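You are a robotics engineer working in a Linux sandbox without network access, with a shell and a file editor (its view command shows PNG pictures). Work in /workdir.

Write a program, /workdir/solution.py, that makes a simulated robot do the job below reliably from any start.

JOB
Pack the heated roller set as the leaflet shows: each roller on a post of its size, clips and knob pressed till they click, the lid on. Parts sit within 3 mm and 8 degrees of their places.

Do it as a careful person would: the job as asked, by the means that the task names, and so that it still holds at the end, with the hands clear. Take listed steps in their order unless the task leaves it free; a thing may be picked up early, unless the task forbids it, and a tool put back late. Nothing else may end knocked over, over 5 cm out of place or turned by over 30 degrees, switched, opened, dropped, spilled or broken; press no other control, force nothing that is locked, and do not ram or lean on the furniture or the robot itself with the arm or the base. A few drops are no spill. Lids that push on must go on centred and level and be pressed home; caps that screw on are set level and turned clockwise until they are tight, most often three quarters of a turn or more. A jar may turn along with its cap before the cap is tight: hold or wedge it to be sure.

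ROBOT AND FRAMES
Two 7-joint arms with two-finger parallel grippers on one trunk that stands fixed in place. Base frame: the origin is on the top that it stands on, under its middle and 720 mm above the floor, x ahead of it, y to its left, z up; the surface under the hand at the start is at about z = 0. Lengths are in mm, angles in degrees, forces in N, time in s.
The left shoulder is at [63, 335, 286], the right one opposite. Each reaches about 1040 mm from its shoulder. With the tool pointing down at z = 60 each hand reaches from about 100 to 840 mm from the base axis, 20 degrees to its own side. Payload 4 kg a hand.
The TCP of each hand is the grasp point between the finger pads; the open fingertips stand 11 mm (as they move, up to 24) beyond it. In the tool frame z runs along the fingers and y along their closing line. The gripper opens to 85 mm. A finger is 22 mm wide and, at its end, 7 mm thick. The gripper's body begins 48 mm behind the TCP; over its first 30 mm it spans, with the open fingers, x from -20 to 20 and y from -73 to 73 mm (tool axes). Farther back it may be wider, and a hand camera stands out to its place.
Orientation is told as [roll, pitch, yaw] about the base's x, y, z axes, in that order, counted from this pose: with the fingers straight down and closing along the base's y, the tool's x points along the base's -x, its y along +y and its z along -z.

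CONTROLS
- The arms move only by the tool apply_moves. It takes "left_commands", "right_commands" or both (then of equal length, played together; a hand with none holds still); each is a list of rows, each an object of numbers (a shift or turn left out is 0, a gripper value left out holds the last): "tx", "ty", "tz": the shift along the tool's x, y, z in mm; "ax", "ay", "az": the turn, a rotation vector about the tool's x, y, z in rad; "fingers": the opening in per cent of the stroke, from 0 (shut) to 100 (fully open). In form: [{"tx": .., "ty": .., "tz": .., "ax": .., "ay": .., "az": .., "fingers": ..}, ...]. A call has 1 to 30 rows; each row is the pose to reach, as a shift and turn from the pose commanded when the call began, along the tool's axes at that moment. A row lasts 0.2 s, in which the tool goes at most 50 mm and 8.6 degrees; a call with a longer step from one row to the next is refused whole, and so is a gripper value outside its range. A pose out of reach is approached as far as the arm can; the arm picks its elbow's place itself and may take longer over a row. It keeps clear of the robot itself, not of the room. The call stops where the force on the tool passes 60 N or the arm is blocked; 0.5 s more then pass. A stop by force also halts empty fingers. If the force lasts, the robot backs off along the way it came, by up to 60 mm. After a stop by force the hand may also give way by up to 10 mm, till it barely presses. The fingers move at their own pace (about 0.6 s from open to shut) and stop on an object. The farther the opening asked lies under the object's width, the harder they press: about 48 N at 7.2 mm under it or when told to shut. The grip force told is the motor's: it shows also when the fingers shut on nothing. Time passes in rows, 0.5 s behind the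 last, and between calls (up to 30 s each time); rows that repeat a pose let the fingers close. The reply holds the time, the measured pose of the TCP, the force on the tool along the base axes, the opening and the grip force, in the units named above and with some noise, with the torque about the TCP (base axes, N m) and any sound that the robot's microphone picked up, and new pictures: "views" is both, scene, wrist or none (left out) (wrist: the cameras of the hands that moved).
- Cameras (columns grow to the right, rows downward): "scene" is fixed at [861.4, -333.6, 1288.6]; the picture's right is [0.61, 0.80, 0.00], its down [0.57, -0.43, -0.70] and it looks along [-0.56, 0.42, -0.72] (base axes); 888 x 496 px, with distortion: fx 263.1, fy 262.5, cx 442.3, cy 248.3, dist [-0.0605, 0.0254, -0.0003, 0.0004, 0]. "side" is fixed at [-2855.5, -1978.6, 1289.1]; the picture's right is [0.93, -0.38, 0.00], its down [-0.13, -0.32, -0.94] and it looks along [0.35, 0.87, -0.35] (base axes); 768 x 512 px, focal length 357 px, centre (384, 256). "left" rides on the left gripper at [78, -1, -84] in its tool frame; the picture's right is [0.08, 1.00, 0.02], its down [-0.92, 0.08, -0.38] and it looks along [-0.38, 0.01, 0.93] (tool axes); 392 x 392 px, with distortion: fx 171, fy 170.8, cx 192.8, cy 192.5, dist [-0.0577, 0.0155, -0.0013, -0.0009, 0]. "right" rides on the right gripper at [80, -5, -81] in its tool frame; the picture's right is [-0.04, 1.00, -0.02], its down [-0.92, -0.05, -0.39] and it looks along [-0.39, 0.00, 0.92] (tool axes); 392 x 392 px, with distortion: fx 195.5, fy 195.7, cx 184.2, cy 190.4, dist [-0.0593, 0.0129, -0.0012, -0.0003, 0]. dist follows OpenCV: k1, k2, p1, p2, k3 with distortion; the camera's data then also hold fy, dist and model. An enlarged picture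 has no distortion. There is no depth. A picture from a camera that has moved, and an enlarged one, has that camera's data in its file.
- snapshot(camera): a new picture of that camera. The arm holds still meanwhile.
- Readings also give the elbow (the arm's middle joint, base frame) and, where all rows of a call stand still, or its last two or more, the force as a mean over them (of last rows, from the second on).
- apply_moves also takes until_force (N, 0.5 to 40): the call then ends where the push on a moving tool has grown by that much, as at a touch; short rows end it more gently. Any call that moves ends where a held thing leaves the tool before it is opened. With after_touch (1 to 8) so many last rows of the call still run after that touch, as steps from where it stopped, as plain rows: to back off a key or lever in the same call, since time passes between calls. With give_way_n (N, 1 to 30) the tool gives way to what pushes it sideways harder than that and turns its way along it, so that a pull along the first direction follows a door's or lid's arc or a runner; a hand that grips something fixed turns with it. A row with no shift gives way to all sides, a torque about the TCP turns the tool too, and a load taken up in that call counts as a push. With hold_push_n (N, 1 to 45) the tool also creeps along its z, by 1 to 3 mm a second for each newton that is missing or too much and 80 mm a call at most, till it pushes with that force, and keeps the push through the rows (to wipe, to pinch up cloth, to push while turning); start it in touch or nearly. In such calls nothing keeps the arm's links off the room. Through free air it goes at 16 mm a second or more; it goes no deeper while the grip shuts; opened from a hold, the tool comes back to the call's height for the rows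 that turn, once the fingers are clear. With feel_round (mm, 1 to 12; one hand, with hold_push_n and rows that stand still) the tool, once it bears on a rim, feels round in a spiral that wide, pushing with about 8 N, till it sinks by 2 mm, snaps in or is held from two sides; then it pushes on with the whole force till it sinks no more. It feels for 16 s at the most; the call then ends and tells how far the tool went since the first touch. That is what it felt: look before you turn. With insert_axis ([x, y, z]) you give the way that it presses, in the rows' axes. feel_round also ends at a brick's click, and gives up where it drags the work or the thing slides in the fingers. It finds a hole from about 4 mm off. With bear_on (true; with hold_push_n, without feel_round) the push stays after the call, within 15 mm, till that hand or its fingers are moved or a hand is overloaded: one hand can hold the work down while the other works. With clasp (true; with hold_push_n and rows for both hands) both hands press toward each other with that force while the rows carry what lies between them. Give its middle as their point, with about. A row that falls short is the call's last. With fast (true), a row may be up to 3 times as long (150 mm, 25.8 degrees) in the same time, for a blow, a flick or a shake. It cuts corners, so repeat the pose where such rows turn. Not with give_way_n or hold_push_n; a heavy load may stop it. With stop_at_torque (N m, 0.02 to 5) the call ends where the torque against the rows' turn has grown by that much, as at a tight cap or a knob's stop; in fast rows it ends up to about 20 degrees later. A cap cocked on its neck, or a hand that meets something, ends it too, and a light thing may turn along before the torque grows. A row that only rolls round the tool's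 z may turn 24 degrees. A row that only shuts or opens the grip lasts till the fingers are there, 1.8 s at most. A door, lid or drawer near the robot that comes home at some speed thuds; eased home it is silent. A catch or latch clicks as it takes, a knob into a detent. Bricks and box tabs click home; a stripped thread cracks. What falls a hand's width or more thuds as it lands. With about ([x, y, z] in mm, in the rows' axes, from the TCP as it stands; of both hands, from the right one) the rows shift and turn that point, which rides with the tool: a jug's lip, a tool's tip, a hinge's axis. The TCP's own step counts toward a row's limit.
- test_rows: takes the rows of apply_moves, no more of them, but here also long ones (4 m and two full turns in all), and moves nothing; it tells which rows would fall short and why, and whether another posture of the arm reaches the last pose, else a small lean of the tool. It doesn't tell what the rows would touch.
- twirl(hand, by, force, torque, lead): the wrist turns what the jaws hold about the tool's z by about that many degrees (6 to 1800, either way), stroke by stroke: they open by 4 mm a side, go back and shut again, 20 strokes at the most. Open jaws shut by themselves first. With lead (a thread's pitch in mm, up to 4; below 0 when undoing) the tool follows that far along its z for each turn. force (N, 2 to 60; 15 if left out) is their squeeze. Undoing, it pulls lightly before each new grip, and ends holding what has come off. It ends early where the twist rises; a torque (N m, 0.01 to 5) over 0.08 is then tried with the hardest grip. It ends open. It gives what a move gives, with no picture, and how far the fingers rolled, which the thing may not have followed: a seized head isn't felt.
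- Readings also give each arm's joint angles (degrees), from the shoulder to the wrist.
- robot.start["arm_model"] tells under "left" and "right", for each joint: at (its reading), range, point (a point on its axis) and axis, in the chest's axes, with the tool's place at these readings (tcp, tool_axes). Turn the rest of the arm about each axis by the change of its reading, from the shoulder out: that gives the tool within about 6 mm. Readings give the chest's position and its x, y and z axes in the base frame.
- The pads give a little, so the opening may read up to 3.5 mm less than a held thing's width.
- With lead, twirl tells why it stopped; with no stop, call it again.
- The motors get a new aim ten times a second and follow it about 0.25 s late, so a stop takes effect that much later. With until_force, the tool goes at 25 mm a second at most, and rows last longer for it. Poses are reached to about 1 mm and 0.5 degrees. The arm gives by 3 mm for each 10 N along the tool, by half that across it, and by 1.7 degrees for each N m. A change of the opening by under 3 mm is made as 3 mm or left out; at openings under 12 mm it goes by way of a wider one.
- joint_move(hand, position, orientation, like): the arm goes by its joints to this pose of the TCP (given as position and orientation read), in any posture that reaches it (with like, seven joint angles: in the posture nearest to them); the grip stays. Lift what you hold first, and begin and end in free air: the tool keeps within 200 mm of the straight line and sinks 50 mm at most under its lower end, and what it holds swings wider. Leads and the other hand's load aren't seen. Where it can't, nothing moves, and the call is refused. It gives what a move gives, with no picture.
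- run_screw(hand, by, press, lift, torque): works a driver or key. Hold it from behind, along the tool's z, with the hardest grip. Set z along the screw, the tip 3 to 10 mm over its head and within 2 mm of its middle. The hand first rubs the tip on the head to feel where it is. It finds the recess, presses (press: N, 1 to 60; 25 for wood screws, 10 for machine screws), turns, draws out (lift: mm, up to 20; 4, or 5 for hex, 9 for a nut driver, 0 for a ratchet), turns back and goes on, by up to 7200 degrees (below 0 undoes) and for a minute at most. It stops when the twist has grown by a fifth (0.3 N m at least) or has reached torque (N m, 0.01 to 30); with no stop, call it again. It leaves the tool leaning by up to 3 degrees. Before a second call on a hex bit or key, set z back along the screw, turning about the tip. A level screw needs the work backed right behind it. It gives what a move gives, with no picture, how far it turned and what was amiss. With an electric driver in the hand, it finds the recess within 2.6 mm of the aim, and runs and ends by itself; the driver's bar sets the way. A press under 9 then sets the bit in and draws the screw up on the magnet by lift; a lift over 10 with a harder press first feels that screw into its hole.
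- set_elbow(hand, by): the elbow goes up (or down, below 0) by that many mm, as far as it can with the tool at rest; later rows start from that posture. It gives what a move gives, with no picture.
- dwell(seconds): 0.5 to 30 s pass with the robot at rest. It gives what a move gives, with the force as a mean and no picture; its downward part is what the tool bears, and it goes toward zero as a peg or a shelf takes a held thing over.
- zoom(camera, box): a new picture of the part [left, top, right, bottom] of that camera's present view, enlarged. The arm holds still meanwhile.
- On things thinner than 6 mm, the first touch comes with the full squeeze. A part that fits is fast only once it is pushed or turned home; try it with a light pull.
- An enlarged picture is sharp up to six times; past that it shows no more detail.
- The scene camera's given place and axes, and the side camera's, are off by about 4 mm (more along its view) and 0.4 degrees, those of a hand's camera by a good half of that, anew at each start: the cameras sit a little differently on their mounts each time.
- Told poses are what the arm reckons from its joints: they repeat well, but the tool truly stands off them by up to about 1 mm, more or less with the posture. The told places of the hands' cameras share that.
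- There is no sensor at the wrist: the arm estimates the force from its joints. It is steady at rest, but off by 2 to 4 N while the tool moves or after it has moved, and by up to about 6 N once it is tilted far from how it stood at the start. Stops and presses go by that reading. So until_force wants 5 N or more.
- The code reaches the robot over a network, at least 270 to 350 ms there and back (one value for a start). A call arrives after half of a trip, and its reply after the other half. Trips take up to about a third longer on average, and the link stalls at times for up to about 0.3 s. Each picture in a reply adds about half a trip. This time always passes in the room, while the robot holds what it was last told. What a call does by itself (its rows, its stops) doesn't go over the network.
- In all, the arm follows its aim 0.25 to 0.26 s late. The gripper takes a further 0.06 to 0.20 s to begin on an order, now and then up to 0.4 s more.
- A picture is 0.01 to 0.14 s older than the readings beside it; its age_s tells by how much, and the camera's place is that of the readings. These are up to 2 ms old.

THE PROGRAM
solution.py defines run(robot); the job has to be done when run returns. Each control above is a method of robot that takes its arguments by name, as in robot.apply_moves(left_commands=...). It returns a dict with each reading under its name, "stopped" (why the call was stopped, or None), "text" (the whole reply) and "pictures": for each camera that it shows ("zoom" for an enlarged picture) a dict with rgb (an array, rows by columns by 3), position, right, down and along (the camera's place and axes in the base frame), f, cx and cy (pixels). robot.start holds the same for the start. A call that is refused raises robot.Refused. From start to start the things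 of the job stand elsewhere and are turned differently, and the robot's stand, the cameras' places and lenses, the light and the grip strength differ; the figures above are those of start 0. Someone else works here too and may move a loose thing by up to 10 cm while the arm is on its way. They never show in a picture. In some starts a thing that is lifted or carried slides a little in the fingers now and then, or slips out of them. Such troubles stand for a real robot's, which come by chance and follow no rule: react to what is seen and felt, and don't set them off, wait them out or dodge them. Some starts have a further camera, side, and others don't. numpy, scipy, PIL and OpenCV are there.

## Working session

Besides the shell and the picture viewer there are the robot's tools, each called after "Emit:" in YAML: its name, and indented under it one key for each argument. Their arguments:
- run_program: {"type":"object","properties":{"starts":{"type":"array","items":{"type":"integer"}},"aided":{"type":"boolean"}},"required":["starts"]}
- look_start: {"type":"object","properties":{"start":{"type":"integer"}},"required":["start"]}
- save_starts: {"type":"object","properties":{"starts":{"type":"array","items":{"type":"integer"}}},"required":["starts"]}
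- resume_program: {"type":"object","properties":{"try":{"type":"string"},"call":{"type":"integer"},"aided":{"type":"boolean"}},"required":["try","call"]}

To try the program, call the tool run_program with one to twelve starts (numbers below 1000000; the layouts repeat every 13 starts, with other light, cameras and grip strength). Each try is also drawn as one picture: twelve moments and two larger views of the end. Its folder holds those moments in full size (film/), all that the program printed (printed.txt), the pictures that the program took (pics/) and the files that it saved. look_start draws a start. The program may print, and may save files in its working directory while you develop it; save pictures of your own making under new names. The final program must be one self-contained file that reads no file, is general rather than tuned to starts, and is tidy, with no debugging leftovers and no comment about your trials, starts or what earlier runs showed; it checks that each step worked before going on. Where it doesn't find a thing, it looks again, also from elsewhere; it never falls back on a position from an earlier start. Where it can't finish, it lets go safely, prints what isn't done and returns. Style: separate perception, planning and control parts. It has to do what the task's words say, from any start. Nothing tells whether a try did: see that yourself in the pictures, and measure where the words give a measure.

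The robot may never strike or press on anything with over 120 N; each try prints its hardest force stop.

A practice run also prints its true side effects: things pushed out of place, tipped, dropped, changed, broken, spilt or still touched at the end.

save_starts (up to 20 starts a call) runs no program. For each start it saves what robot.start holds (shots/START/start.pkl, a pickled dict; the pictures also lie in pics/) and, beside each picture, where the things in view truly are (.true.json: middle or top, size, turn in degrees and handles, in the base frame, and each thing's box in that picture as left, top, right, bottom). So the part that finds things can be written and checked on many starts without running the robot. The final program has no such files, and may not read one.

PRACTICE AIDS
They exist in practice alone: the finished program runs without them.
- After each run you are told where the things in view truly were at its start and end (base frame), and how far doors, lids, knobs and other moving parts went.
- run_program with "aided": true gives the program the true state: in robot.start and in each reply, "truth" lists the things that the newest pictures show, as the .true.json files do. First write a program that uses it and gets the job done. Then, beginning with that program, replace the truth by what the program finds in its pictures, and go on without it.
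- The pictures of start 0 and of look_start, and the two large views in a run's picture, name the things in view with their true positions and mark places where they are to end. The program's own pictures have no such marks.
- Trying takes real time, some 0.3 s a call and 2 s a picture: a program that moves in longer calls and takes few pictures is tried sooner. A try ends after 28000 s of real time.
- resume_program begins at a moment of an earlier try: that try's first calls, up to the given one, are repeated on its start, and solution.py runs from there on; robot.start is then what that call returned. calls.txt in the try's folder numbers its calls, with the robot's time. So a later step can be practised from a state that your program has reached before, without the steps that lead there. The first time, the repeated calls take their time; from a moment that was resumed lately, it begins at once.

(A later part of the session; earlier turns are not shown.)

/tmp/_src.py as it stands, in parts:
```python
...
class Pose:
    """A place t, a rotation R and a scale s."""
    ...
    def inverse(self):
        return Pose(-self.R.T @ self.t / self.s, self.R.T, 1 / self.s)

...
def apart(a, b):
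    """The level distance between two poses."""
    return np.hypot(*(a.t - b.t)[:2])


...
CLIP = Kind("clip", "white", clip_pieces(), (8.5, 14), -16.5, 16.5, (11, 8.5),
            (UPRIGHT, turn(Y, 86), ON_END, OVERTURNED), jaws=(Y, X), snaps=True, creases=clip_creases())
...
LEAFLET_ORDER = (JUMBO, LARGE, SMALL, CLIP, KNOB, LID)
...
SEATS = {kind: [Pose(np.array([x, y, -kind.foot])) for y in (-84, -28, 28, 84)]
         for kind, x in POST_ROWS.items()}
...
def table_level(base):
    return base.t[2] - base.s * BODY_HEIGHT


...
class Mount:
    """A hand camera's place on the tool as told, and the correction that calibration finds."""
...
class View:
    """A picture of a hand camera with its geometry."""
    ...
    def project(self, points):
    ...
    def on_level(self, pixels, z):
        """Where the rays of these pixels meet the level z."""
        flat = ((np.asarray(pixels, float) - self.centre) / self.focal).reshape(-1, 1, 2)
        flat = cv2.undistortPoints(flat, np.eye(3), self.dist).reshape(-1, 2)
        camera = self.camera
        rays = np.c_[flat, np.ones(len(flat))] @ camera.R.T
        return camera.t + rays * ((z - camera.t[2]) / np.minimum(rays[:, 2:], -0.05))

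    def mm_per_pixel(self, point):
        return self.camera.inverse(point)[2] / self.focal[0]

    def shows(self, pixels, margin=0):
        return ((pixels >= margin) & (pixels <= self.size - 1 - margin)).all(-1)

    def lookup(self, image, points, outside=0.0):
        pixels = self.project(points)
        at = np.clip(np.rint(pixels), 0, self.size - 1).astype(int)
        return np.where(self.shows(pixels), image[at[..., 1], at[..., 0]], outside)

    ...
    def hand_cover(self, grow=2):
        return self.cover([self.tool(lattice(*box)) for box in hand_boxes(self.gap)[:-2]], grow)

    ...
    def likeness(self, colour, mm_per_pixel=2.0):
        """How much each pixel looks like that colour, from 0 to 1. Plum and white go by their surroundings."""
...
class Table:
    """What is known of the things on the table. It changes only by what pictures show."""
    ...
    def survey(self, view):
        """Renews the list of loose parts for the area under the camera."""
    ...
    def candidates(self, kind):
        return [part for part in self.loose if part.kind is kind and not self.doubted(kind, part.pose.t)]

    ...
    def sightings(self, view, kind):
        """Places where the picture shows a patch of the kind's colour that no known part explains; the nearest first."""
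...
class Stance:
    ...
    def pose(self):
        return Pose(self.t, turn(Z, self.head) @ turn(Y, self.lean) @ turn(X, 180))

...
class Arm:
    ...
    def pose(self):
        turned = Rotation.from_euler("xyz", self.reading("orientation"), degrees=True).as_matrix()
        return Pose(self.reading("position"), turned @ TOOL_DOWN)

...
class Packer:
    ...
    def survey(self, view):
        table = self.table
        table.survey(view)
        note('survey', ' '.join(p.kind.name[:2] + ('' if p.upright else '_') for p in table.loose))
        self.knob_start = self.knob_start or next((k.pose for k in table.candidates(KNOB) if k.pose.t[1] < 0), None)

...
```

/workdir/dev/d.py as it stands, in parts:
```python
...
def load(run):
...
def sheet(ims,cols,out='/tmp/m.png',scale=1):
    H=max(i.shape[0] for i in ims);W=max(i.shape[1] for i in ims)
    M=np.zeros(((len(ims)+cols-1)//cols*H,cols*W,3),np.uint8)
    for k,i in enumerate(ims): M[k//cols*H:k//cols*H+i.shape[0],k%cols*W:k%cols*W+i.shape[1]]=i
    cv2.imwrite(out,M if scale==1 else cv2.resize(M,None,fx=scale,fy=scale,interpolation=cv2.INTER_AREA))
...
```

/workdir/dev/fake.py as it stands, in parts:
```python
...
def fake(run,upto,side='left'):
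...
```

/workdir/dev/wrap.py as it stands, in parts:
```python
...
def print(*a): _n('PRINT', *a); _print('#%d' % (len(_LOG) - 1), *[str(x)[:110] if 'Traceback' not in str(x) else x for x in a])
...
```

```bash
cd /workdir/dev; cat src/6_job.py
```

```text
CARRY_HEIGHT = 72.0         # over the plate: what hangs above this passes over everything
ENTRY_HEIGHT = {JUMBO: POST_HEIGHT, LARGE: POST_HEIGHT, SMALL: POST_HEIGHT,     # where a part meets its seat
                CLIP: BLOCK_HEIGHT - 6, KNOB: PIN_PROFILE[-1][1], LID: RIM_HEIGHT + 0.5}
SNAP_TRAVEL = 7.0           # from this far over its seat, a part that snaps needs a push
LOOKOUTS = ((60, 190), (30, -330), (60, -60), (60, 380), (30, -500), (170, -300))      # in the base's frame
LOOKOUT_HEIGHT = 290
CROSSING = 290              # how far a hand may work on the other one's side
SQUEEZE = 10.0              # how far under a part's width the fingers are sent
GRIPPED_PUSH = {CLIP: 28.0, KNOB: 15.0, LID: 12.0}      # a harder push would slide the part in the fingers
PRESSES = (25, 35, 45)      # the pushes that are tried in turn till a part clicks
SPARE_TRIES = 16            # how many setbacks and detours one seat may cost


class Packer:
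    """Does the job: looks, plans and moves one part at a time, and checks each step."""

    def __init__(self, robot):
        self.arms = [Arm(robot, "left"), Arm(robot, "right")]
        self.arm = self.arms[1]
        self.troubles = (Setback, robot.Refused)
        self.table = None
        self.held = None        # the part in the fingers, in the tool frame
        self.knob_start = self.hanging_clip = None      # these tell where the clips' ridge is
        self.lost = {}          # by kind: the arm that a part last slipped from, and where
        self.wary = False       # whether something went wrong since the fingers last took a part
        self.felt = []          # blocks for what they met unseen in that time

    @property
    def clicks(self):
        return sum(arm.clicks for arm in self.arms)

    def blocks(self, *without):
        """All that the hand has to keep clear of."""
        table = self.table
        parts = [part for part in table.loose + table.packed(table.base) if part not in without]
        ridge = [ridge_block(table.layout, self.knob_start, self.hanging_clip)] if self.knob_start else []
        fixed = base_blocks(table.base) + room_blocks(table.layout, without) + ridge + self.felt
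        return [block for part in parts for block in part_blocks(part)] + fixed

    # ---- getting about ----

    def use(self, arm):
        """Lets this arm work; the other one goes out of its way."""
        if arm is not self.arm:
            self.travel(self.arm.rest)
            self.arm = arm

    def clear_height(self, *stances):
        """The height at which the hand, in these stances, and what it holds pass over everything."""
        tops = [self.table.base.t[2] + CARRY_HEIGHT] + [part.top + 12 for part in self.table.loose]
        return max(tops) + max(28, *(overhang(stance, self.held) for stance in stances))

    def travel(self, goal, gap=None):
        """Rises clear of the table, crosses over and comes down."""
        here = self.arm.stance
        clear = self.clear_height(here, goal) if self.table else here.t[2]
        self.arm.move(*[stance.at_height(clear) for stance in (here, goal) if stance.t[2] < clear - 1], goal, gap=gap)

    def rise(self, at_least=0.0):
        here = self.arm.stance
        self.arm.move(here.at_height(max(here.t[2] + at_least, self.clear_height(here))), pace=15.0)

    # ---- looking ----

    def get_ready(self):
        """With each hand: finds the base, calibrates the camera on it and looks over that side of the mat."""
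        for arm in reversed(self.arms):
            arm.unfold(arm.rest)
        for arm in reversed(self.arms):
            self.use(arm)
            base = self.search_base()
            self.table = self.table or Table(base)
            self.survey(self.look_from(base((*LOOKOUTS[self.arms.index(arm)], LOOKOUT_HEIGHT)), arm))

    def search_base(self):
        for x, y in ((430, 120 + 80 * self.arm.side), (520, 100), (430, 250 * self.arm.side), (430, -100)):
            self.arm.move(self.arm.eye_at(np.array([x, y, 370.0])), gap=STROKE)
            view = self.arm.snapshot()
            base = find_base(view, BODY_HEIGHT)
            base = base and self.calibrate_camera(view, base)
            if base:
                return base
        raise Setback(f"the {self.arm.name} camera does not find the base")

    def calibrate_camera(self, first_view, base):
        """Looks at the base from three more sides. Gives its pose if the pictures agree."""
        arm, views = self.arm, [first_view]
        for head, height in ((-90 * arm.side, 270), (0, 210), (80 * arm.side, 270)):
            arm.move(arm.eye_at(base((-20, 0, height)) + 50 * turn(Z, head) @ X, head))
            fingers = arm.pose(lattice((-PAD_HALF_WIDTH, PAD_HALF_WIDTH), (-50, 50), (-13, 11)))
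            views.append(arm.zoom(np.vstack([base(lattice((-110, 70), (-112, 112))), fingers]), 6))
        fix, fitted, quality = calibrate(views, base, 0.02)
        note('free scale', fitted.s, fitted.t)
        if abs(fitted.s - 1) < 0.012:       # so small a difference cannot be told from the camera's own error
            fix, fitted, quality = calibrate(views, base, 0.0)
        if quality < 0.5:
            return None
        arm.mount.fix = fix
        note('cal', arm.name, fitted.t, fitted.yaw, quality, mount=arm)
        return fitted

    def look_from(self, place, arm=None):
        """A picture from high up, taken by this hand or else by the nearer one."""
        self.use(arm or self.arms[int(place[1] < 60)])
        self.travel(self.arm.eye_at(place), STROKE)
        self.arm.keep_posture()
        return self.arm.snapshot()

    def look_for_base(self):
        """Finds the base again, which may have been moved."""
        table = self.table
        for x, y in ((40, 0), (40, -130), (40, 130), (120, 0)):
            view = self.look_from(table.layout((x, y, 310)))
            if table.track_base(view, 3.0) or table.regain_base(view):
                return
        raise Setback("the base is not to be seen")

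    def survey(self, view):
        table = self.table
        table.survey(view)
        note('survey', ' '.join(p.kind.name[:2] + ('' if p.upright else '_') for p in table.loose))
        self.knob_start = self.knob_start or next((k.pose for k in table.candidates(KNOB) if k.pose.t[1] < 0), None)

    def lookouts(self, kind, thoroughly):
        """Pictures in which to look for this kind; first of where one fell, was last seen or is to be expected."""
        if thoroughly and kind in self.lost:
            arm, place = self.lost[kind]
            yield self.look_from(np.r_[place[:2] + (10, 0), self.table.base.t[2] + 210 + 80 * (kind is LID)], arm)
        places, known = [self.table.layout((x, y, LOOKOUT_HEIGHT)) for x, y in LOOKOUTS], self.table.candidates(kind)
        if known:
            places[:2] = sorted(places[:2], key=lambda place: np.linalg.norm(place - known[0].pose.t))
        elif not kind.bore:
            places[:2] = places[1::-1]
        yield from map(self.look_from, places)

    def search(self, kind, thoroughly):
        """The loose parts of this kind. A thorough search goes on till none is missing, and gives a stray one alone."""
        table = self.table
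        wanted = sum(other is kind for other, _ in table.free_seats()) if thoroughly else 1
        for view in self.lookouts(kind, thoroughly):
            self.survey(view)
            if len(table.candidates(kind)) >= wanted:
                break
            for place in table.sightings(view, kind)[:2 * thoroughly]:
                stray, _ = self.examine(kind, place)
                if stray:
                    return [stray]
        if not table.candidates(kind):
            table.phantoms.clear()
            raise Setback(f"no loose {kind.name} is to be seen")
        return table.candidates(kind)

    def examine(self, kind, place):
        """Looks closely for a part at this place, and from further sides unless it plainly stands there.

        Gives the part or None, and the picture from above.
        """
        table, views = self.table, []
        height = max(table.base.t[2], place[2] - 55) + 190
        around = place + (kind.radius + 95 * (kind is LID)) * lattice((-0.7, 0.7), (-0.7, 0.7), (-0.3, 0.3))

        def look(x, y):
            self.travel(self.arm.eye_at(np.r_[place[:2] + (x, y), height]), STROKE)
            views.append(self.arm.zoom(around, 45 if views else 32))
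        look(10, 0)
        part = table.standing_at(views[0], kind, place)
        if self.wary or not part:
            look(-15, -80)
            if not part or fit_part(views, part, (1, 1, 2, 0, 0, 1), 2.0)[1] < 0.45:
                look(-15, 80)
                part = table.stray_at(views, kind, place) or part
        if not part and apart(Pose(place), table.base) < BODY_Y[1]:       # the rows of rollers may have hidden it
            look(-50, 0)
            look(70, 0)
            part = table.stray_at(views, kind, place)
        if part:
            table.loose.append(part)
        else:
            table.phantoms.append((kind, place))
        return part, views[0]

    def look_closer(self, part):
        """Gives the part as it is seen from close by, and the picture."""
        self.table.forget(part)
        seen, view = self.examine(part.kind, part.pose.t)
        if seen is None:
            raise Setback(f"the {part.kind.name} is not where it seemed to be")
        return seen, view

    def look_at_held(self):
        """Measures how the part sits in the fingers now. Gives it in the base frame."""
        kind = self.held.kind
        if not self.arm.gripping:
            raise Setback(f"the {kind.name} has left the fingers")
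        part = Part(kind, self.arm.pose @ self.held.pose)
        view = self.arm.zoom(part.extent, 14)
        seen, quality = find_held(view, part)
        note('held', (seen.pose.t - part.pose.t) @ view.tool.R, Rotation.from_matrix(seen.pose.R @ part.pose.R.T).as_rotvec(degrees=True) @ view.tool.R, quality, truth=seen)
        if quality < 0.4:
            raise Setback(f"the {kind.name} is not to be seen in the fingers")
        self.held = Part(kind, view.tool.inverse @ seen.pose)
        return seen

    def sees_seated(self, kind, index):
        seat = self.table.seat(kind, index)
        return is_seated(self.arm.zoom(Part(kind, seat).extent, 20), kind, seat)

    # ---- taking and carrying ----

    def grasp_for(self, part, goal, *ignored):
        return grasp_planner(self.arm.shoulder, part, self.blocks(part, *ignored))(goal)

    def take(self, part, first_view, goal):
        """Grasps the part, which that picture showed, so that it can be set down at the goal."""
        arm, kind, grasp = self.arm, part.kind, self.grasp_for(part, goal)
        if grasp is None:
            raise Setback(f"there is no room to grasp the {kind.name}")
        stance = grasp.stance
        hover = stance.at_height(part.top + overhang(stance) + 13)
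        self.travel(hover, widest_opening(hover.shifted(-11 * Z), grasp.width, self.blocks(part)))
        turns = bool(kind.jaws) or not part.upright
        view = arm.zoom(part.extent, 12)
        seen, _ = fit_part([first_view, view], part, (3, 3, 4, 0, 0, 4 * turns), 3.0)
        _, quality = fit_part([view], seen, (0.5, 0.5, 0.5, 0, 0, 0), 1.0)
        note('take', part.kind.name, seen.pose.t, seen.pose.t - part.pose.t, seen.pose.yaw, seen.pose.tilt, quality, 'grasp', stance.head, stance.lean, grasp.merit, truth=seen)
        if quality < (0.35 if part.upright else 0.22):
            raise Setback(f"the {kind.name} has moved")
        if kind is CLIP and seen.pose.tilt < 1 and 2.5 < seen.footprint[0, 2] - table_level(self.table.base) < 8:
            self.hanging_clip = seen.pose
        stance = replace(stance.shifted(seen.pose.t - part.pose.t), head=stance.head + wrap(seen.pose.yaw - part.pose.yaw))
        arm.move(stance.at_height(hover.t[2] - 7), gap=grasp.width + OPEN_BY, pace=3.0)
        if arm.feel_down([(stance, 4.0)]) > 2.5:
            self.felt += fingertip_blocks(arm.stance, arm.gap)
            raise Setback(f"the fingers met something beside the {kind.name}")
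        arm.ease_off()
        arm.grip(grasp.width - SQUEEZE)
        note('gripped', arm.gap - grasp.width, arm.reading('grasp_force'), arm.reading('contact_force'))
        if not (arm.gripping and (-5 if part.upright else -9) < arm.gap - grasp.width < 4):
            arm.grip(grasp.width + OPEN_BY)
            raise Setback(f"the fingers did not get hold of the {kind.name}")
        self.table.loose.remove(part)
        self.held = squared_up(Part(kind, arm.pose.inverse @ seen.pose))
        self.wary, self.felt = False, []

    def aim(self, goal, head=None):
        """The stance that sets the held part at the goal; with head, the one nearest to that heading."""
        stances = placing_stances(self.held, goal)
        if head is None:
            stance = best_stance(self.arm.shoulder, stances, self.arm.gap + RELEASE_BY, blocks_near(self.blocks(), goal.t))[1]
        else:
            stance = min(stances, key=lambda stance: abs(stance.head - head), default=None)
        if stance is None:
            raise Setback(f"the {self.held.kind.name} cannot be set down as it is held")
        return stance

    def carry_over(self, stance, *by_way_of):
        """Lifts the held part and carries it, over these places, to high over this stance."""
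        here = self.arm.stance
        high = max(self.clear_height(here, stance), here.t[2] + 15)
        stops = [here, here] + [replace(stance, t=place) for place in by_way_of] + [stance]
        self.arm.move(here.shifted(8 * Z), *[stop.at_height(high) for stop in stops], pace=25.0)

    def let_go(self):
        self.arm.ease_off()
        self.arm.grip(self.arm.gap + 1 + RELEASE_BY)
        self.held = None
        self.rise(35)

    # ---- setting parts aside and standing them up ----

    def spot_for(self, part, shun=None):
        return plan_spot(self.arm.shoulder, self.table.layout, part, self.blocks(part), shun)

    def lower_onto_mat(self, stance):
        self.arm.move(stance.at_height(self.clear_height(stance)))
        self.arm.feel_down([(stance.shifted(5 * Z), 5.0), (stance.shifted(-2 * Z), 1.5)])
        self.table.loose.append(Part(self.held.kind, self.arm.pose @ self.held.pose))
        self.let_go()

    def set_aside(self, part, shun=None):
        """Moves a part to a free spot of the mat, and rights it on the way if it has fallen and there is room."""
        spot = self.spot_for(part, shun)
        if spot:
            self.survey(self.look_from(np.r_[spot.t[:2], self.table.base.t[2] + LOOKOUT_HEIGHT], self.arm))
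        part, view = self.look_closer(part)
        spot = self.spot_for(part, shun)
        if spot is None:
            raise Setback(f"there is no room to move the {part.kind.name}")
        note('aside', part.kind.name, part.pose.t, part.pose.tilt, spot.t, spot.tilt)
        self.take(part, view, spot)
        self.carry_over(self.aim(spot))
        self.look_at_held()
        self.lower_onto_mat(self.aim(spot, self.arm.stance.head))

    def put_down(self):
        """Sets what the fingers hold down on the mat: upright if that can be done, else as it hangs."""
        here, layout = self.arm.stance, self.table.layout
        part = Part(self.held.kind, here.pose @ self.held.pose)
        place = (free_places(self.arm.shoulder, layout, part, self.blocks()) + [layout((60, -200, -BODY_HEIGHT))])[0]
        try:
            stance = self.aim(rests_at(place, part, layout, True)[0])
        except Setback:
            stance = replace(here, t=place + overhang(here, self.held) * Z)
        self.carry_over(stance)
        self.lower_onto_mat(stance)

    def in_the_way(self, part, goal):
        """The nearest loose parts, as few as will do, without which the part can be brought to the goal."""
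        others = sorted((other for other in self.table.loose if other is not part), key=lambda o: apart(o.pose, part.pose))
        crowd = next((others[:n] for n in range(1, 7) if self.grasp_for(part, goal, *others[:n])), [])
        for other in crowd[:-1]:
            fewer = [one for one in crowd if one is not other]
            crowd = fewer if self.grasp_for(part, goal, *fewer) else crowd
        return crowd

    def next_to_move(self, parts, seat):
        """One of these parts that can be set aside, or else one that keeps the hand from it; with the pose to shun."""
        for part in filter(self.spot_for, parts):
            return part, None
        for part in parts:
            for other in self.in_the_way(part, seat if part.upright else Spot(part.pose.t, part.pose.R, part.pose.s)):
                if self.spot_for(other, part.pose):
                    return other, part.pose
        return None

    def clear_the_way(self, parts, seat):
        """Makes one move after which one of these parts can be grasped better; with the other hand if need be."""
        first, other = sorted(self.arms, key=lambda arm: arm is not self.arm)
        move, across = self.next_to_move(parts, seat), [part for part in parts if other.side * part.pose.t[1] > -CROSSING]
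        if across and not move:
            self.use(other)
            move = self.next_to_move(across, seat)
        if not move:
            self.use(first)
            move = [(not self.felt and self.table.unpack_beside(parts[0])) or parts[0]]
            self.felt = []
        self.set_aside(*move)

    # ---- packing ----

    def line_up(self, index):
        """From high over its seat, brings the held part to just over it. Gives the stance that seats it."""
        arm, table, kind = self.arm, self.table, self.held.kind
        part = self.look_at_held()
        span = 70 + 50 * (kind is LID)
        around = table.seat(kind, index)(kind.foot * Z) + lattice((-span, span), (-span, span), (20,))
        if not table.track_base(arm.zoom(around, 0), 1.5, part.pieces):
            raise Setback("the base is not where it was")
        stance = self.aim(table.seat(kind, index), arm.stance.head)
        above = stance.shifted((ENTRY_HEIGHT[kind] + 6) * Z)
        if arm.feel_down([(stance.at_height(self.clear_height(stance) - 5), 5.0), (above, 5.0)], 10.0) > 3:
            raise Setback(f"something is in the way over the {kind.name}'s place")
        self.look_at_held()
        note('place', stance.head, stance.lean, table.seat(kind, index).t)
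        return self.aim(table.seat(kind, index), stance.head)

    def press_till_click(self):
        before = self.clicks
        for force in PRESSES:
            stopped = self.arm.press(force, 6)
            note('pressed', force, self.clicks, self.arm.pose.t, self.arm.reading('contact_force'))
            if stopped or self.clicks > before:
                return

    def insert(self, index):
        """Lowers the held part into its seat, pushing no harder than the grip bears. Tells whether it went in."""
        arm, kind, clicks = self.arm, self.held.kind, self.clicks
        stance, entry = self.line_up(index), ENTRY_HEIGHT[kind]
        heights = ((entry + 3, 1.5), (max(entry - 5, 3), 2.0), (3, 5.0), (-1, 1.5))
        caught = SNAP_TRAVEL if kind.snaps else 2.0
        for _ in range(2):
            legs = [(stance.shifted(z * Z), pace) for z, pace in heights if stance.t[2] + z < arm.pose.t[2]]
            if not legs or arm.feel_down(legs, 10.0) < caught + 1:
                break
            arm.press(12, 4, feel_round=3)
            stance = replace(stance, t=np.r_[arm.pose.t[:2], stance.t[2]])
        went_in = arm.pose.t[2] - stance.t[2] < caught
        if went_in and kind in GRIPPED_PUSH and self.clicks == clicks:
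            arm.press(min(GRIPPED_PUSH[kind], 0.72 * float(arm.reading("grasp_force"))), 6)
        arm.ease_off()
        return fits_seat(self.look_at_held(), self.table.seat(kind, index)) if kind is LID else went_in

    def push_home(self, kind, index):
        """Presses on a part in its seat with the fingertips."""
        arm, part = self.arm, Part(kind, self.table.seat(kind, index))
        gap = 2 * kind.bore
        stances = [bringing(fingertip(gap) * Z, part.pose(kind.top * Z), head) for head in jaw_heads(part)[0]]
        stance = best_stance(arm.shoulder, stances, gap, [])[1]
        if stance is None:
            raise Setback(f"the {kind.name} is out of reach")
        self.travel(stance.at_height(part.top + overhang(stance) + 55), gap)
        if arm.feel_down([(stance.shifted(8 * Z), 5.0), (stance.shifted(-1 * Z), 1.5)]) < SNAP_TRAVEL + 1 and kind.snaps:
            self.press_till_click()
        arm.ease_off()
        self.rise(35)
        arm.grip(STROKE)

    def pack_one(self, kind, index, thoroughly):
        """Fills this seat, or does a step that has to come before that."""
        seat, parts, clicks = self.table.seat(kind, index), self.search(kind, thoroughly), self.clicks
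        grasps = {part: self.grasp_for(part, seat) for part in parts if part.upright}
        if not any(grasps.values()):
            return self.clear_the_way(parts, seat)
        part, view = self.look_closer(max((part for part in grasps if grasps[part]), key=lambda p: grasps[p].merit))
        if not (part.upright and self.grasp_for(part, seat)):
            return self.clear_the_way([part], seat)
        self.take(part, view, seat)
        rail_end = [self.table.base((RAIL_X, BODY_Y[0] - 10, 0))]       # a clip that fell among the rollers would be lost
        for by_way_of in (rail_end * (kind is CLIP), [], []):
            self.carry_over(self.aim(self.table.seat(kind, index)), *by_way_of)
            if self.insert(index):
                break
        else:
            raise Setback(f"the {kind.name} does not go into its place")
        self.let_go()
        if (kind.snaps and self.clicks == clicks) or not self.sees_seated(kind, index):
            self.push_home(kind, index)
            if not self.sees_seated(kind, index):
                raise Setback(f"the {kind.name} does not sit in its place")
        self.table.filled.append((kind, index))

    def check_clicks(self):
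        """Presses on the clips and the knob once more if fewer of them were heard to click than are packed."""
        snapping = [(kind, index) for kind, index in self.table.filled if kind.snaps]
        for kind, index in reversed(snapping):
            if self.clicks < len(snapping):
                self.push_home(kind, index)

    def free_the_hand(self):
        """After a setback: gets the hand empty and clear of the table."""
        self.arm.ease_off()
        if self.held and not self.arm.gripping:
            self.lost[self.held.kind], self.held = (self.arm, self.arm.pose.t), None
        self.rise()
        if self.held:
            self.rise(60)
            self.arm.keep_posture()
            self.put_down()

    def recover(self, kind):
        """After a setback with this kind: frees the hand, and finds the base and the lid, the two large things, again."""
        self.free_the_hand()
        self.look_for_base()
        if kind is not LID and not self.table.candidates(LID):
            with suppress(Setback):
                self.search(LID, True)

    def fill(self, kind, index):
        """Keeps at one seat till it is filled. Tells whether it is."""
        troubled = False
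        for attempt in range(1 + SPARE_TRIES):
            note('=====', kind.name, index, self.arm.reply['clock'])
            try:
                if troubled:
                    self.recover(kind)
                troubled = False
                self.pack_one(kind, index, attempt > 0)
                if kind is KNOB:
                    self.check_clicks()
            except self.troubles as trouble:
                print(f"Setback with the {kind.name}: {trouble}")
                troubled = self.wary = True
            if (kind, index) in self.table.filled:
                return True
        return False

    def withdraw(self):
        """Sets down what is still held and takes the hand away from the work."""
        for _ in range(3):
            with suppress(*self.troubles):
                self.free_the_hand()
                self.rise(30)
                return self.travel(self.arm.rest, STROKE)


def run(robot):
    packer = Packer(robot)
    try:
        packer.get_ready()
    except packer.troubles as trouble:
        print(f"Nothing is packed: {trouble}")
        return
    while packer.table.free_seats():
        if not packer.fill(*packer.table.free_seats()[0]):
            break
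    packer.withdraw()
    left = [kind.name for kind, _ in packer.table.free_seats()]
    print("Not packed: " + ", ".join(left) if left else "The set is packed.")
```

```bash
cd /workdir/dev; cat wrap.py exp_r.py fake.py d.py n.sh; cat exp3.py; ls ../runs
```

```text
# ---- development wrapper ----
import pickle as _pk, traceback as _tb, time as _time
np.set_printoptions(precision=2, suppress=True, linewidth=200)
_LOG = []
_NOTES = []
_print = print
def _n(*a): _NOTES.append(' '.join(map(str, a)))
def print(*a): _n('PRINT', *a); _print('#%d' % (len(_LOG) - 1), *[str(x)[:110] if 'Traceback' not in str(x) else x for x in a])
def note(*a, mount=None, truth=None):
    a = list(a)
    if mount: _LOG[0][1][mount.name] = (mount.mount.fix.t, mount.mount.fix.R)
    if truth is not None and _LOG[-1][2].get('truth'):
        T = [t for t in _LOG[-1][2]['truth'] if 'centre' in t]
        d = [truth.pose.t - t['centre'] - 34.5 * Z * ('lid' in t['name']) for t in T]
        j = int(np.argmin(np.linalg.norm(d, axis=1)))
        if np.linalg.norm(d[j]) < 25: a += ['| vs truth', d[j], T[j].get('yaw'), T[j].get('tilt')]
    _n('#%d' % (len(_LOG) - 1), *[round(float(x), 3) if isinstance(x, (float, np.floating)) else x for x in a])
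class _Proxy:
    def __init__(s, r): s.r = r; s.start = r.start; s.Refused = r.Refused; _LOG.append(('start', {}, _pack(r.start)))
    def __getattr__(s, n):
        def f(**kw):
            try: a = getattr(s.r, n)(**kw)
            except s.r.Refused as e:
                _LOG.append((n, kw, {'refused': str(e)})); print('REFUSED', n, e); raise
            _LOG.append((n, kw, _pack(a)))
            ex = [l for l in a['text'].split('\n') if not l.startswith(('stops so far', 'left_', 'right_', 'chest', 'clock', 'left joints', 'right joints', 'taken')) and 'times; it has' not in l]
            if ex: _n('   #%d %.0fs' % (len(_LOG) - 1, a.get('clock', 0)), ' | '.join(ex)[:420])
            return a
        return f
def _pack(a):
    a = dict(a)
    a['pictures'] = {k: {**p, 'rgb': cv2.imencode('.png', p['rgb'])[1]} for k, p in a.get('pictures', {}).items() if k not in ('scene', 'side')}
    return a
_run = run
def run(robot):
    try: _run(_Proxy(robot))
    except Exception: print(_tb.format_exc())
    open('notes.txt', 'w').write('\n'.join(_NOTES) + '\n')
    _pk.dump(_LOG, open('log.pkl', 'wb'))


SPARE_TRIES = 9
def run(robot):
    packer = Packer(robot)
    for arm in packer.arms: arm.mount.fix = Pose(*map(np.array, {'right': ([-1.1413216940805528, 0.5888790954329072, -3.2258642236399835], [[0.99999745441652, 0.0017434499097873598, -0.001432320806574891], [-0.001748185697305878, 0.9999929878831834, -0.0033118018104206634], [0.001426536802406464, 0.0033142973427006915, 0.9999934901917491]]), 'left': ([1.5174007992944858, -0.5086093252139016, -3.0875135629970467], [[0.9999997737969343, 0.0005607766156410947, 0.00037139691468954066], [-0.0005606277223583931, 0.9999997624944432, -0.000400883542538721], [-0.00037162163259696053, 0.0004006752364512612, 0.9999998506783475]])}[arm.name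]))
    for arm in packer.arms: note('mount', mount=arm)
    packer.arm = packer.arms[1]
    packer.table = Table(Pose(np.array([300.0448366009894, 147.0694520354423, 42.62408594627903]), np.array([[0.9999769740715367, 0.006786112785219612, -1.0283559343886856e-13], [-0.006786112785219613, 0.9999769740715362, 4.4167784196113636e-13], [1.0583050120413131e-13, -4.409698179833322e-13, 0.9999999999999996]])))
    packer.table.filled = [(JUMBO, 0), (JUMBO, 1), (JUMBO, 2), (LARGE, 0), (LARGE, 1), (LARGE, 2), (LARGE, 3), (SMALL, 0), (SMALL, 1), (SMALL, 2), (SMALL, 3), (CLIP, 0)]
    packer.knob_start = Pose(np.array([256.6298249317943, -371.0019536039769, 15.424085944465014]))
    packer.lost[CLIP] = (packer.arm, np.array([200.0, 160.0, 150]))
    _LOG[0][2]['state'] = (packer.table.base.t, packer.table.base.R, [(k.name, i) for k, i in packer.table.filled])
    _search = packer.search
    packer.search = lambda kind, thoroughly: _search(kind, True)
    packer.rise(20)
    for xy in LOOKOUTS[:2]: packer.survey(packer.look_from(packer.table.base((*xy, 290))))
    print('result', packer.fill(CLIP, 1))
    packer.withdraw()
exec(open('/workdir/dev/d.py').read())
import re
def fake(run,upto,side='left'):
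    L,V,M=load(run)
    class R: start=L[0][2];Refused=KeyError
    P=Packer(R);P.arm=P.arms[side=='right']
    if 'state' in L[0][2]:
        t,Rm,fl=L[0][2]['state'];P.table=T=Table(Pose(t,Rm));T.filled=[([k for k in LEAFLET_ORDER if k.name==n][0],i) for n,i in fl]
        return P,T,L,V
    zs=[i for i in sorted(V) if V[i].name=='left' and i>3][:4]
    cam=[V[i].camera for i in zs]
    f,b,q=calibrate([V[i] for i in zs],find_base(V[zs[0]],36),0)
    P.table=T=Table(b)
    cur=None
    for l in open('/workdir/runs/%s/notes.txt'%run):
        m=re.match(r'#(\d+) ===== (.*) (\d) ',l)
        if m and int(m[1])<=upto: cur=(m[2],int(m[3]))
    for k,i in T.free_seats():
        if (k.name,i)==cur: break
        T.filled.append((k,i))
    return P,T,L,V
def show(parts): return [(p.kind.name[:2],p.pose.t.round().tolist(),round(p.pose.tilt)) for p in parts]
import pickle,glob,sys,os,time,json
src=''.join(open(f).read() for f in sorted(glob.glob('/workdir/dev/src/*.py')))
open('/tmp/_src.py','w').write(src)
exec(compile(src,'/tmp/_src.py','exec'))
note=lambda *a,**k:print(*[round(float(x),3) if isinstance(x,(float,np.floating)) else x for x in a])
np.set_printoptions(precision=2, suppress=True, linewidth=200)
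def toolpose(r,n):
    return Pose(np.array(r[n+'_position'],float),Rotation.from_euler('xyz',r[n+'_orientation'],degrees=True).as_matrix()@TOOL_DOWN)
def load(run):
    L=pickle.load(open(glob.glob('/workdir/runs/%s/log.pkl'%run)[0],'rb'))
    st=L[0][2]
    for n,kw,r in L[1:3]:
        if n=='snapshot': st['pictures'].setdefault(kw['camera'],r['pictures'][kw['camera']])
    M={n:Mount(toolpose(st,n).inverse@camera_pose(st['pictures'][n])) for n in('left','right')}
    V={};last=st
    for n,(t,R) in L[0][1].items(): M[n].fix=Pose(t,R)
    for i,(n,kw,r) in enumerate(L):
        if n=='mount': M[kw['name']].fix=Pose(kw['t'],kw['R']);continue
        if 'left_finger_gap' in r: last=r
        if n in('snapshot','zoom') and 'pictures' in r:
            p=dict(list(r['pictures'].values())[0]);p['rgb']=cv2.imdecode(p['rgb'],1)
            v=View(p,M[kw['camera']],last[kw['camera']+'_finger_gap']);v.name=kw['camera'];v.kind=n;v.last=last;v.box=kw.get('box');V[i]=v
    return L,V,M
def draw(v,edges=(),k=2,reach=None,texts=()):
    im=cv2.resize(v.rgb.astype(np.uint8)[...,::-1],None,fx=k,fy=k,interpolation=cv2.INTER_CUBIC)
    cols=[(0,0,255),(0,255,0),(255,0,0),(0,255,255)]
    for j,e in enumerate(edges):
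        for p in v.project(e[0]):
            cv2.circle(im,tuple(np.rint(((np.clip(p,-999,999)+.5)*k-.5)*8).astype(int).tolist()),6,cols[j%4],-1,cv2.LINE_AA,3)
    im=im[::-1,::-1].copy()
    for j,t in enumerate(texts): cv2.putText(im,t,(3,12+13*j),0,0.42,(0,0,0),3);cv2.putText(im,t,(3,12+13*j),0,0.42,(0,255,255),1)
    return im
def sheet(ims,cols,out='/tmp/m.png',scale=1):
    H=max(i.shape[0] for i in ims);W=max(i.shape[1] for i in ims)
    M=np.zeros(((len(ims)+cols-1)//cols*H,cols*W,3),np.uint8)
    for k,i in enumerate(ims): M[k//cols*H:k//cols*H+i.shape[0],k%cols*W:k%cols*W+i.shape[1]]=i
    cv2.imwrite(out,M if scale==1 else cv2.resize(M,None,fx=scale,fy=scale,interpolation=cv2.INTER_AREA))
rv=lambda R:Rotation.from_matrix(R).as_rotvec(degrees=True)
n () 
{ 
    awk -v a=$2 -v b=$3 '{s=$0; sub(/^ *#/,"",s); if($1!="PRINT")k=s+0; if(k>=a&&k<=b)print}' $1/notes.txt | grep -v " ease " | cut -c1-${4:-170}
}


# ---- practice only: lets parts go in mid-carry, to exercise the recovery ----
import random as _random
_DROP = {JUMBO: 0.3, LARGE: 0.3, SMALL: 0.3, CLIP: 0.5, KNOB: 1.0, LID: 1.0}
_SEED = 2
_carry, _fill = Packer.carry_over, Packer.fill
def _dropping(self, stance, *via):
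    if not hasattr(self, 'rng'):
        self.rng, self.tried = _random.Random(int(abs(self.table.layout.t[:2] / 3).round() @ (1, 1000)) + _SEED), set()
    key = (self.held.kind, len(self.table.filled))
    drop = key not in self.tried and self.rng.random() < _DROP[self.held.kind]
    self.tried.add(key)
    if not drop: return _carry(self, stance, *via)
    arm, real = self.arm, self.arm.robot
    class Once:
        def apply_moves(s, **kw):
            rows = kw[arm.name + '_commands']
            k = self.rng.randint(3, len(rows) - 1)
            rows = rows[:k + 2]
            for r in rows[k:]: r['fingers'] = min(100, 100 * (arm.gap + 5) / STROKE)
            note('DROP', key[0].name, 'row', k, 'of', len(kw[arm.name + '_commands']))
            arm.robot = real
            arm.reply = real.apply_moves(**{arm.name + '_commands': rows})
            arm.aim = arm.pose
            raise Setback('DROP row %d' % k)
    arm.robot = Once()
    try: _carry(self, stance, *via)
    finally: arm.robot = real
Packer.carry_over = _dropping
SPARE_TRIES = 7
def run(robot):
    packer = Packer(robot)
    packer.get_ready()
    failed = set()
    for kind, index in packer.table.free_seats():
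        if kind not in failed and not packer.fill(kind, index):
            failed.add(kind); print('GAVE UP', kind.name)
            with suppress(*packer.troubles): packer.free_the_hand()
    packer.withdraw()
    print('left', [kind.name for kind, _ in packer.table.free_seats()])
002_start1
003_start0
004_start0
005_start0
006_start0
007_start11
007_start12
007_start2
009_start11
010_start11
011_start11
011_start2
011_start5
012_start1
012_start11
012_start3
012_start4
012_start6
012_start7
013_start11
013_start3
013_start4
013_start7
014_start0
014_start2
014_start5
014_start8
015_start0
016_start10
016_start14
016_start19
016_start9
017_start2
018_start2
019_start2
020_start2
021_start5
022_start1
022_start3
022_start6
022_start9
023_start6
024_start6
025_start6
```

```bash
cd /workdir/runs; for r in 011* 012* 013* 016*; do echo "== $r"; grep -h PRINT $r/notes.txt 2>/dev/null | cut -c1-130 | head -8; done; ls 016_start9; 
```

```text
== 011_start11
== 011_start2
== 011_start5
== 012_start1
PRINT Setback with the clip: the clip cannot be set down as it is held
PRINT The set is packed.
== 012_start11
PRINT Setback with the large roller: stopped in row 11 (left hand): the held thing left the tool; the commanded pose is now the me
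PRINT Setback with the knob: the knob cannot be set down as it is held
PRINT The set is packed.
== 012_start3
PRINT Setback with the jumbo roller: stopped in row 8 (left hand): the held thing left the tool; the commanded pose is now the mea
PRINT Setback with the jumbo roller: no jumbo roller can be grasped
PRINT Setback with the jumbo roller: no jumbo roller can be grasped
PRINT Setback with the jumbo roller: no jumbo roller can be grasped
PRINT Setback with the jumbo roller: no jumbo roller can be grasped
PRINT Setback with the jumbo roller: no jumbo roller can be grasped
PRINT Setback with the jumbo roller: no jumbo roller can be grasped
PRINT Setback with the jumbo roller: no jumbo roller can be grasped
== 012_start4
PRINT Setback with the jumbo roller: stopped in row 7 (left hand): the held thing left the tool; the commanded pose is now the mea
PRINT Setback with the jumbo roller: no jumbo roller can be grasped
PRINT Setback with the jumbo roller: no jumbo roller can be grasped
PRINT Setback with the jumbo roller: no jumbo roller can be grasped
PRINT Setback with the jumbo roller: no jumbo roller can be grasped
PRINT Setback with the jumbo roller: no jumbo roller can be grasped
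PRINT Setback with the jumbo roller: no jumbo roller can be grasped
PRINT Setback with the jumbo roller: no jumbo roller can be grasped
== 012_start6
PRINT Setback with the knob: no knob can be grasped
PRINT Setback with the knob: no knob can be grasped
PRINT Setback with the knob: no knob can be grasped
PRINT Setback with the knob: no knob can be grasped
PRINT Setback with the knob: no knob can be grasped
PRINT Setback with the knob: no knob can be grasped
PRINT Setback with the knob: no knob can be grasped
PRINT The set is packed.
== 012_start7
PRINT Setback with the knob: the knob does not go into its place
PRINT The set is packed.
== 013_start11
PRINT The set is packed.
== 013_start3
PRINT Setback with the jumbo roller: stopped in row 19 (left hand): the held thing left the tool; the commanded pose is now the me
PRINT The set is packed.
== 013_start4
PRINT Setback with the jumbo roller: the jumbo roller has moved
PRINT The set is packed.
== 013_start7
PRINT The set is packed.
== 016_start10
PRINT The set is packed.
== 016_start14
PRINT REFUSED apply_moves row 27 steps farther than a row can; nothing moved
PRINT Setback with the knob: row 27 steps farther than a row can; nothing moved
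PRINT REFUSED apply_moves row 27 steps farther than a row can; nothing moved
PRINT Setback with the knob: row 27 steps farther than a row can; nothing moved
PRINT REFUSED apply_moves row 27 steps farther than a row can; nothing moved
PRINT Setback with the knob: row 27 steps farther than a row can; nothing moved
PRINT REFUSED apply_moves row 27 steps farther than a row can; nothing moved
PRINT Setback with the knob: row 27 steps farther than a row can; nothing moved
== 016_start19
PRINT The set is packed.
== 016_start9
PRINT Setback with the small roller: stopped in row 5 (left hand): the held thing left the tool; the commanded pose is now the mea
PRINT The set is packed.
calls.txt
film
film.png
log.pkl
notes.txt
pics
printed.txt
solution.py
```

```bash
cd /workdir/dev; cat > t14.py <<'E'
exec(open('fake.py').read())
P,T,L,V=fake('025_start6',0,'right')
ims=[]
for i in (63,92):
    v=V[i]; c=v.project(np.array([218,-75,22.])).astype(int)
    print(i,v.camera.t,c)
    im=v.rgb.astype(np.uint8)[...,::-1]
    ims.append(cv2.resize(im,None,fx=1.3,fy=1.3,interpolation=cv2.INTER_CUBIC)[::-1,::-1])
    pad=np.pad(im,((40,40),(40,40),(0,0)))
    ims.append(cv2.resize(pad[c[1]:c[1]+80,c[0]:c[0]+80],None,fx=6,fy=6,interpolation=cv2.INTER_CUBIC)[::-1,::-1])
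sheet(ims,2)
E
python t14.py
```

```text
63 [ 327.14 -181.32  336.82] [137 190]
92 [220.78 -73.31 335.57] [203 122]
```

View /tmp/m.png

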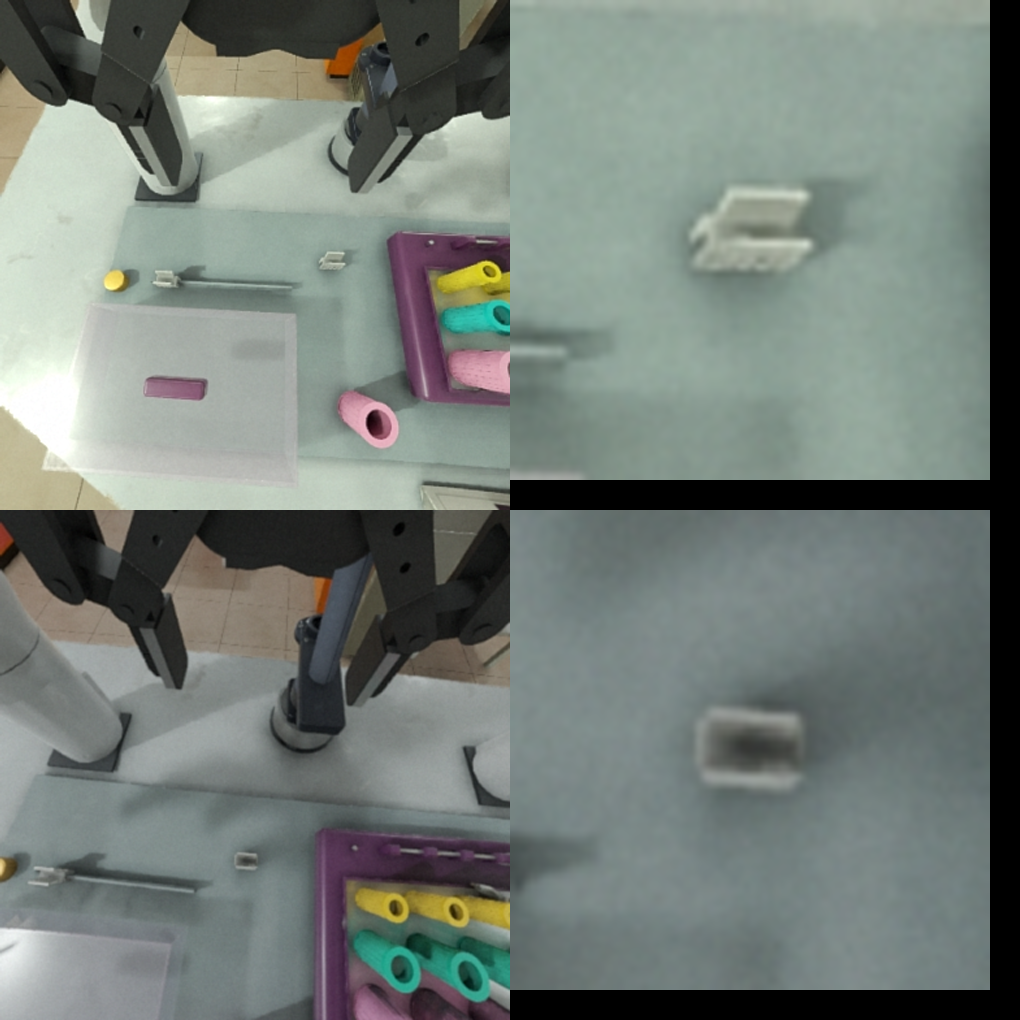

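```bash
cd /workdir/dev; cat > mkclipset.py <<'E'
exec(open('fake.py').read())
note=lambda *a,**k:None
out=[]
for run in sorted(os.listdir('../runs')):
    if run[:3] not in ('012','013','014','015','016','022'): continue
    try: P,T,L,V=fake(run,0)
    except Exception as e: print(run,e); continue
    marks=[(int(m[1]),m[2],int(m[3])) for l in open('../runs/%s/notes.txt'%run) for m in [re.match(r'#(\d+) ===== (.*) (\d) ',l)] if m]
    order=[(k,i) for k in LEAFLET_ORDER for i in range(len(SEATS[k]))]
    n=0
    for i,v in V.items():
        if v.kind!='snapshot' or i<20: continue
        tr=[t for t in L[i][2].get('truth',[]) if 'clip' in t['name'] and 'centre' in t]
        cur=[m for m in marks if m[0]<=i]
        if not cur: continue
        cur=cur[-1]
        if cur[1]!='clip': continue
        filled=order[:[(k.name,j) for k,j in order].index(cur[1:])]
        p=dict(list(L[i][2]['pictures'].values())[0])
        M=v.told.inverse@v.camera; mt=v.tool.inverse@v.told
        out.append(dict(run=run,i=i,pic=p,fix=(M.t,M.R),told=(mt.t,mt.R),gap=v.gap,base=(T.base.t,T.base.R),filled=[(k.name,j) for k,j in filled],truth=tr,all=L[i][2].get('truth',[])))
        n+=1
    print(run,n)
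pickle.dump(out,open('clipset.pkl','wb'))
print(out[0]['all'][:20])
E
time python mkclipset.py | cut -c1-1500
```

```text
012_start1 6
012_start11 4
012_start3 0
012_start4 0
012_start6 4
012_start7 4
013_start11 4
013_start3 4
013_start4 4
013_start7 4
014_start0 58
014_start2 36
014_start5 55
014_start8 14
015_start0 12
016_start10 4
016_start14 4
016_start19 4
016_start9 4
022_start1 10
022_start3 9
022_start6 21
022_start9 20
[{'name': 'jumbo heated roller', 'centre': [339.0, 237.0, 73.0], 'size': [38.0, 38.0, 60.0], 'yaw': 88.0, 'tilt': 0, 'foot_top_z': [43.0, 103.0]}, {'name': 'jumbo heated roller', 'centre': [339.0, 181.0, 73.0], 'size': [38.0, 38.0, 60.0], 'yaw': 81.0, 'tilt': 0, 'foot_top_z': [43.0, 103.0]}, {'name': 'jumbo heated roller', 'centre': [340.0, 69.0, 73.0], 'size': [38.0, 38.0, 60.0], 'yaw': -179.0, 'tilt': 0, 'foot_top_z': [43.0, 103.0]}, {'name': 'jumbo heated roller', 'centre': [340.0, 125.0, 73.0], 'size': [38.0, 38.0, 60.0], 'yaw': -40.0, 'tilt': 0, 'foot_top_z': [43.0, 103.0]}, {'name': 'large heated roller', 'centre': [290.0, 237.0, 73.0], 'size': [30.0, 30.0, 60.0], 'yaw': -97.0, 'tilt': 0, 'foot_top_z': [43.0, 103.0]}, {'name': 'large heated roller', 'centre': [290.0, 126.0, 73.0], 'size': [30.0, 30.0, 60.0], 'yaw': -121.0, 'tilt': 0, 'foot_top_z': [43.0, 103.0]}, {'name': 'large heated roller', 'centre': [289.0, 181.0, 73.0], 'size': [30.0, 30.0, 60.0], 'yaw': -126.0, 'tilt': 0, 'foot_top_z': [43.0, 103.0]}, {'name': 'large heated roller', 'centre': [290.0, 68.0, 73.0], 'size': [30.0, 30.0, 60.0], 'yaw': 156.0, 'tilt': 0, 'foot_top_z': [43.0, 103.0]}, {'name': 'small heated roller', 'centre': [246.0, 237.0, 73.0], 'size': [23.0, 23.0, 60.0], 'yaw': -9.0, 'tilt': 0, 'foot_top_z': [43.0, 103.0]}, {'name': 'small heated roller', 'centre': [246.0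, 125.0, 73.0], 'size': [23.0, 23.0, 60.0], 'yaw': -71.0, 'tilt': 0, 'foot_top_z': [43.0, 103.0]}, {'name': 'small heated roller',
real	0m58.992s
user	0m54.690s
sys	0m4.463s
```

```bash
cd /workdir/dev; cat > t15.py <<'E'
exec(open('d.py').read())
note=lambda *a,**k:None
S=pickle.load(open('clipset.pkl','rb'))
def mk(s):
    p=dict(s['pic']);p['rgb']=cv2.imdecode(p['rgb'],1)
    v=View(p,Mount(Pose(*s['told']),Pose(*s['fix'])),s['gap'])
    T=Table(Pose(*s['base']));T.filled=[([k for k in LEAFLET_ORDER if k.name==n][0],i) for n,i in s['filled']]
    return v,T
if __name__=='__main__':
    ims=[];seen=set()
    for n,s in enumerate(S):
        v,T=mk(s)
        for t in s['truth']:
            c=np.array(t['centre']); b=T.base.inverse(c)
            if abs(b[0]+103)<3 and abs(b[2]-22.6)<3: continue
            if apart(Pose(c),v.camera)>270: continue
            key=(s['run'],tuple((c/8).round()),tuple((v.camera.t/30).round()))
            if key in seen: continue
            seen.add(key)
            onridge=abs(b[0]+41.5)<4 and t['tilt']<3 and b[2]>-17
            print(n,s['run'],s['i'],b,t['tilt'],onridge)
E
python t15.py | awk '{print $2,$NF}' | sort | uniq -c
```

```text
      2 012_start1 False
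      3 012_start1 True
      3 012_start11 True
      2 012_start6 False
      1 012_start6 True
      4 012_start7 True
      3 013_start11 True
      3 013_start3 True
      3 013_start4 True
      4 013_start7 True
      4 014_start0 False
      5 014_start0 True
      8 014_start2 False
      1 014_start2 True
      4 014_start5 False
      2 014_start5 True
      5 014_start8 False
      1 014_start8 True
      4 015_start0 False
      3 016_start10 True
      3 016_start14 True
      2 016_start19 False
      1 016_start19 True
      2 016_start9 False
      1 016_start9 True
      1 022_start1 False
      3 022_start1 True
      6 022_start3 False
      4 022_start3 True
     12 022_start6 False
      3 022_start6 True
     21 022_start9 False
      5 022_start9 True
```

```bash
cd /workdir/dev; cat > t16.py <<'E'
exec(open('t15.py').read().split("if __name__")[0])
cases=[];seen=set()
for n,s in enumerate(S):
    v,T=mk(s)
    for t in s['truth']:
        c=np.array(t['centre']); b=T.base.inverse(c)
        if abs(b[0]+103)<3 and abs(b[2]-22.6)<3: continue
        if apart(Pose(c),v.camera)>270 or not v.shows(v.project(c),10) or v.lookup(v.hand_cover(),c): continue
        key=(s['run'],tuple((c/8).round()),tuple((v.camera.t/30).round()))
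        if key in seen: continue
        seen.add(key)
        cases.append((n,c,t['tilt'],b))
def test(show=False):
    ims=[];cache={};res=[]
    for n,c,tilt,b in cases:
        if n not in cache:
            v,T=mk(S[n]);T.survey(v);cache[n]=(v,T,T.sightings(v,CLIP))
        v,T,sg=cache[n]
        f=any(p.kind is CLIP and np.linalg.norm(p.pose.t-c)<12 for p in T.loose)
        px=v.project(c);k=[j for j,g in enumerate(sg) if np.linalg.norm(v.project(g)-px)<10]
        res.append((f,bool(k),b[2]>-5))
        if show and not f:
            cc=px.astype(int);pad=np.pad(v.rgb.astype(np.uint8)[...,::-1],((24,24),(24,24),(0,0)))
            co=v.mm_per_pixel(v.on_level(v.size/2,table_level(T.base))[0])
            m=np.pad((v.likeness('white',co)*255).astype(np.uint8),24)
            a=np.hstack([pad[cc[1]:cc[1]+48,cc[0]:cc[0]+48],np.dstack([m[cc[1]:cc[1]+48,cc[0]:cc[0]+48]]*3)])
            a=cv2.resize(a,None,fx=2.4,fy=2.4,interpolation=cv2.INTER_CUBIC)
            cv2.putText(a,'%d t%d s%s/%d'%(n,tilt,k,len(sg)),(2,10),0,0.38,(0,0,255),1);ims.append(a)
    res=np.array(res);mat=~res[:,2]
    print('mat',mat.sum(),'survey',res[mat,0].sum(),'either',(res[mat,0]|res[mat,1]).sum(),'| base',(~mat).sum(),(res[~mat,0]|res[~mat,1]).sum(),'| sightings',sum(len(x[2]) for x in cache.values()),'clips',sum(len(x[1].candidates(CLIP)) for x in cache.values()),'views',len(cache))
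    if show: sheet(ims,5)
if __name__=='__main__': test(True)
E
time python t16.py
```

```text
mat 107 survey 98 either 104 | base 18 15 | sightings 514 clips 136 views 72
real	0m50.190s
user	0m50.038s
sys	0m0.619s
```

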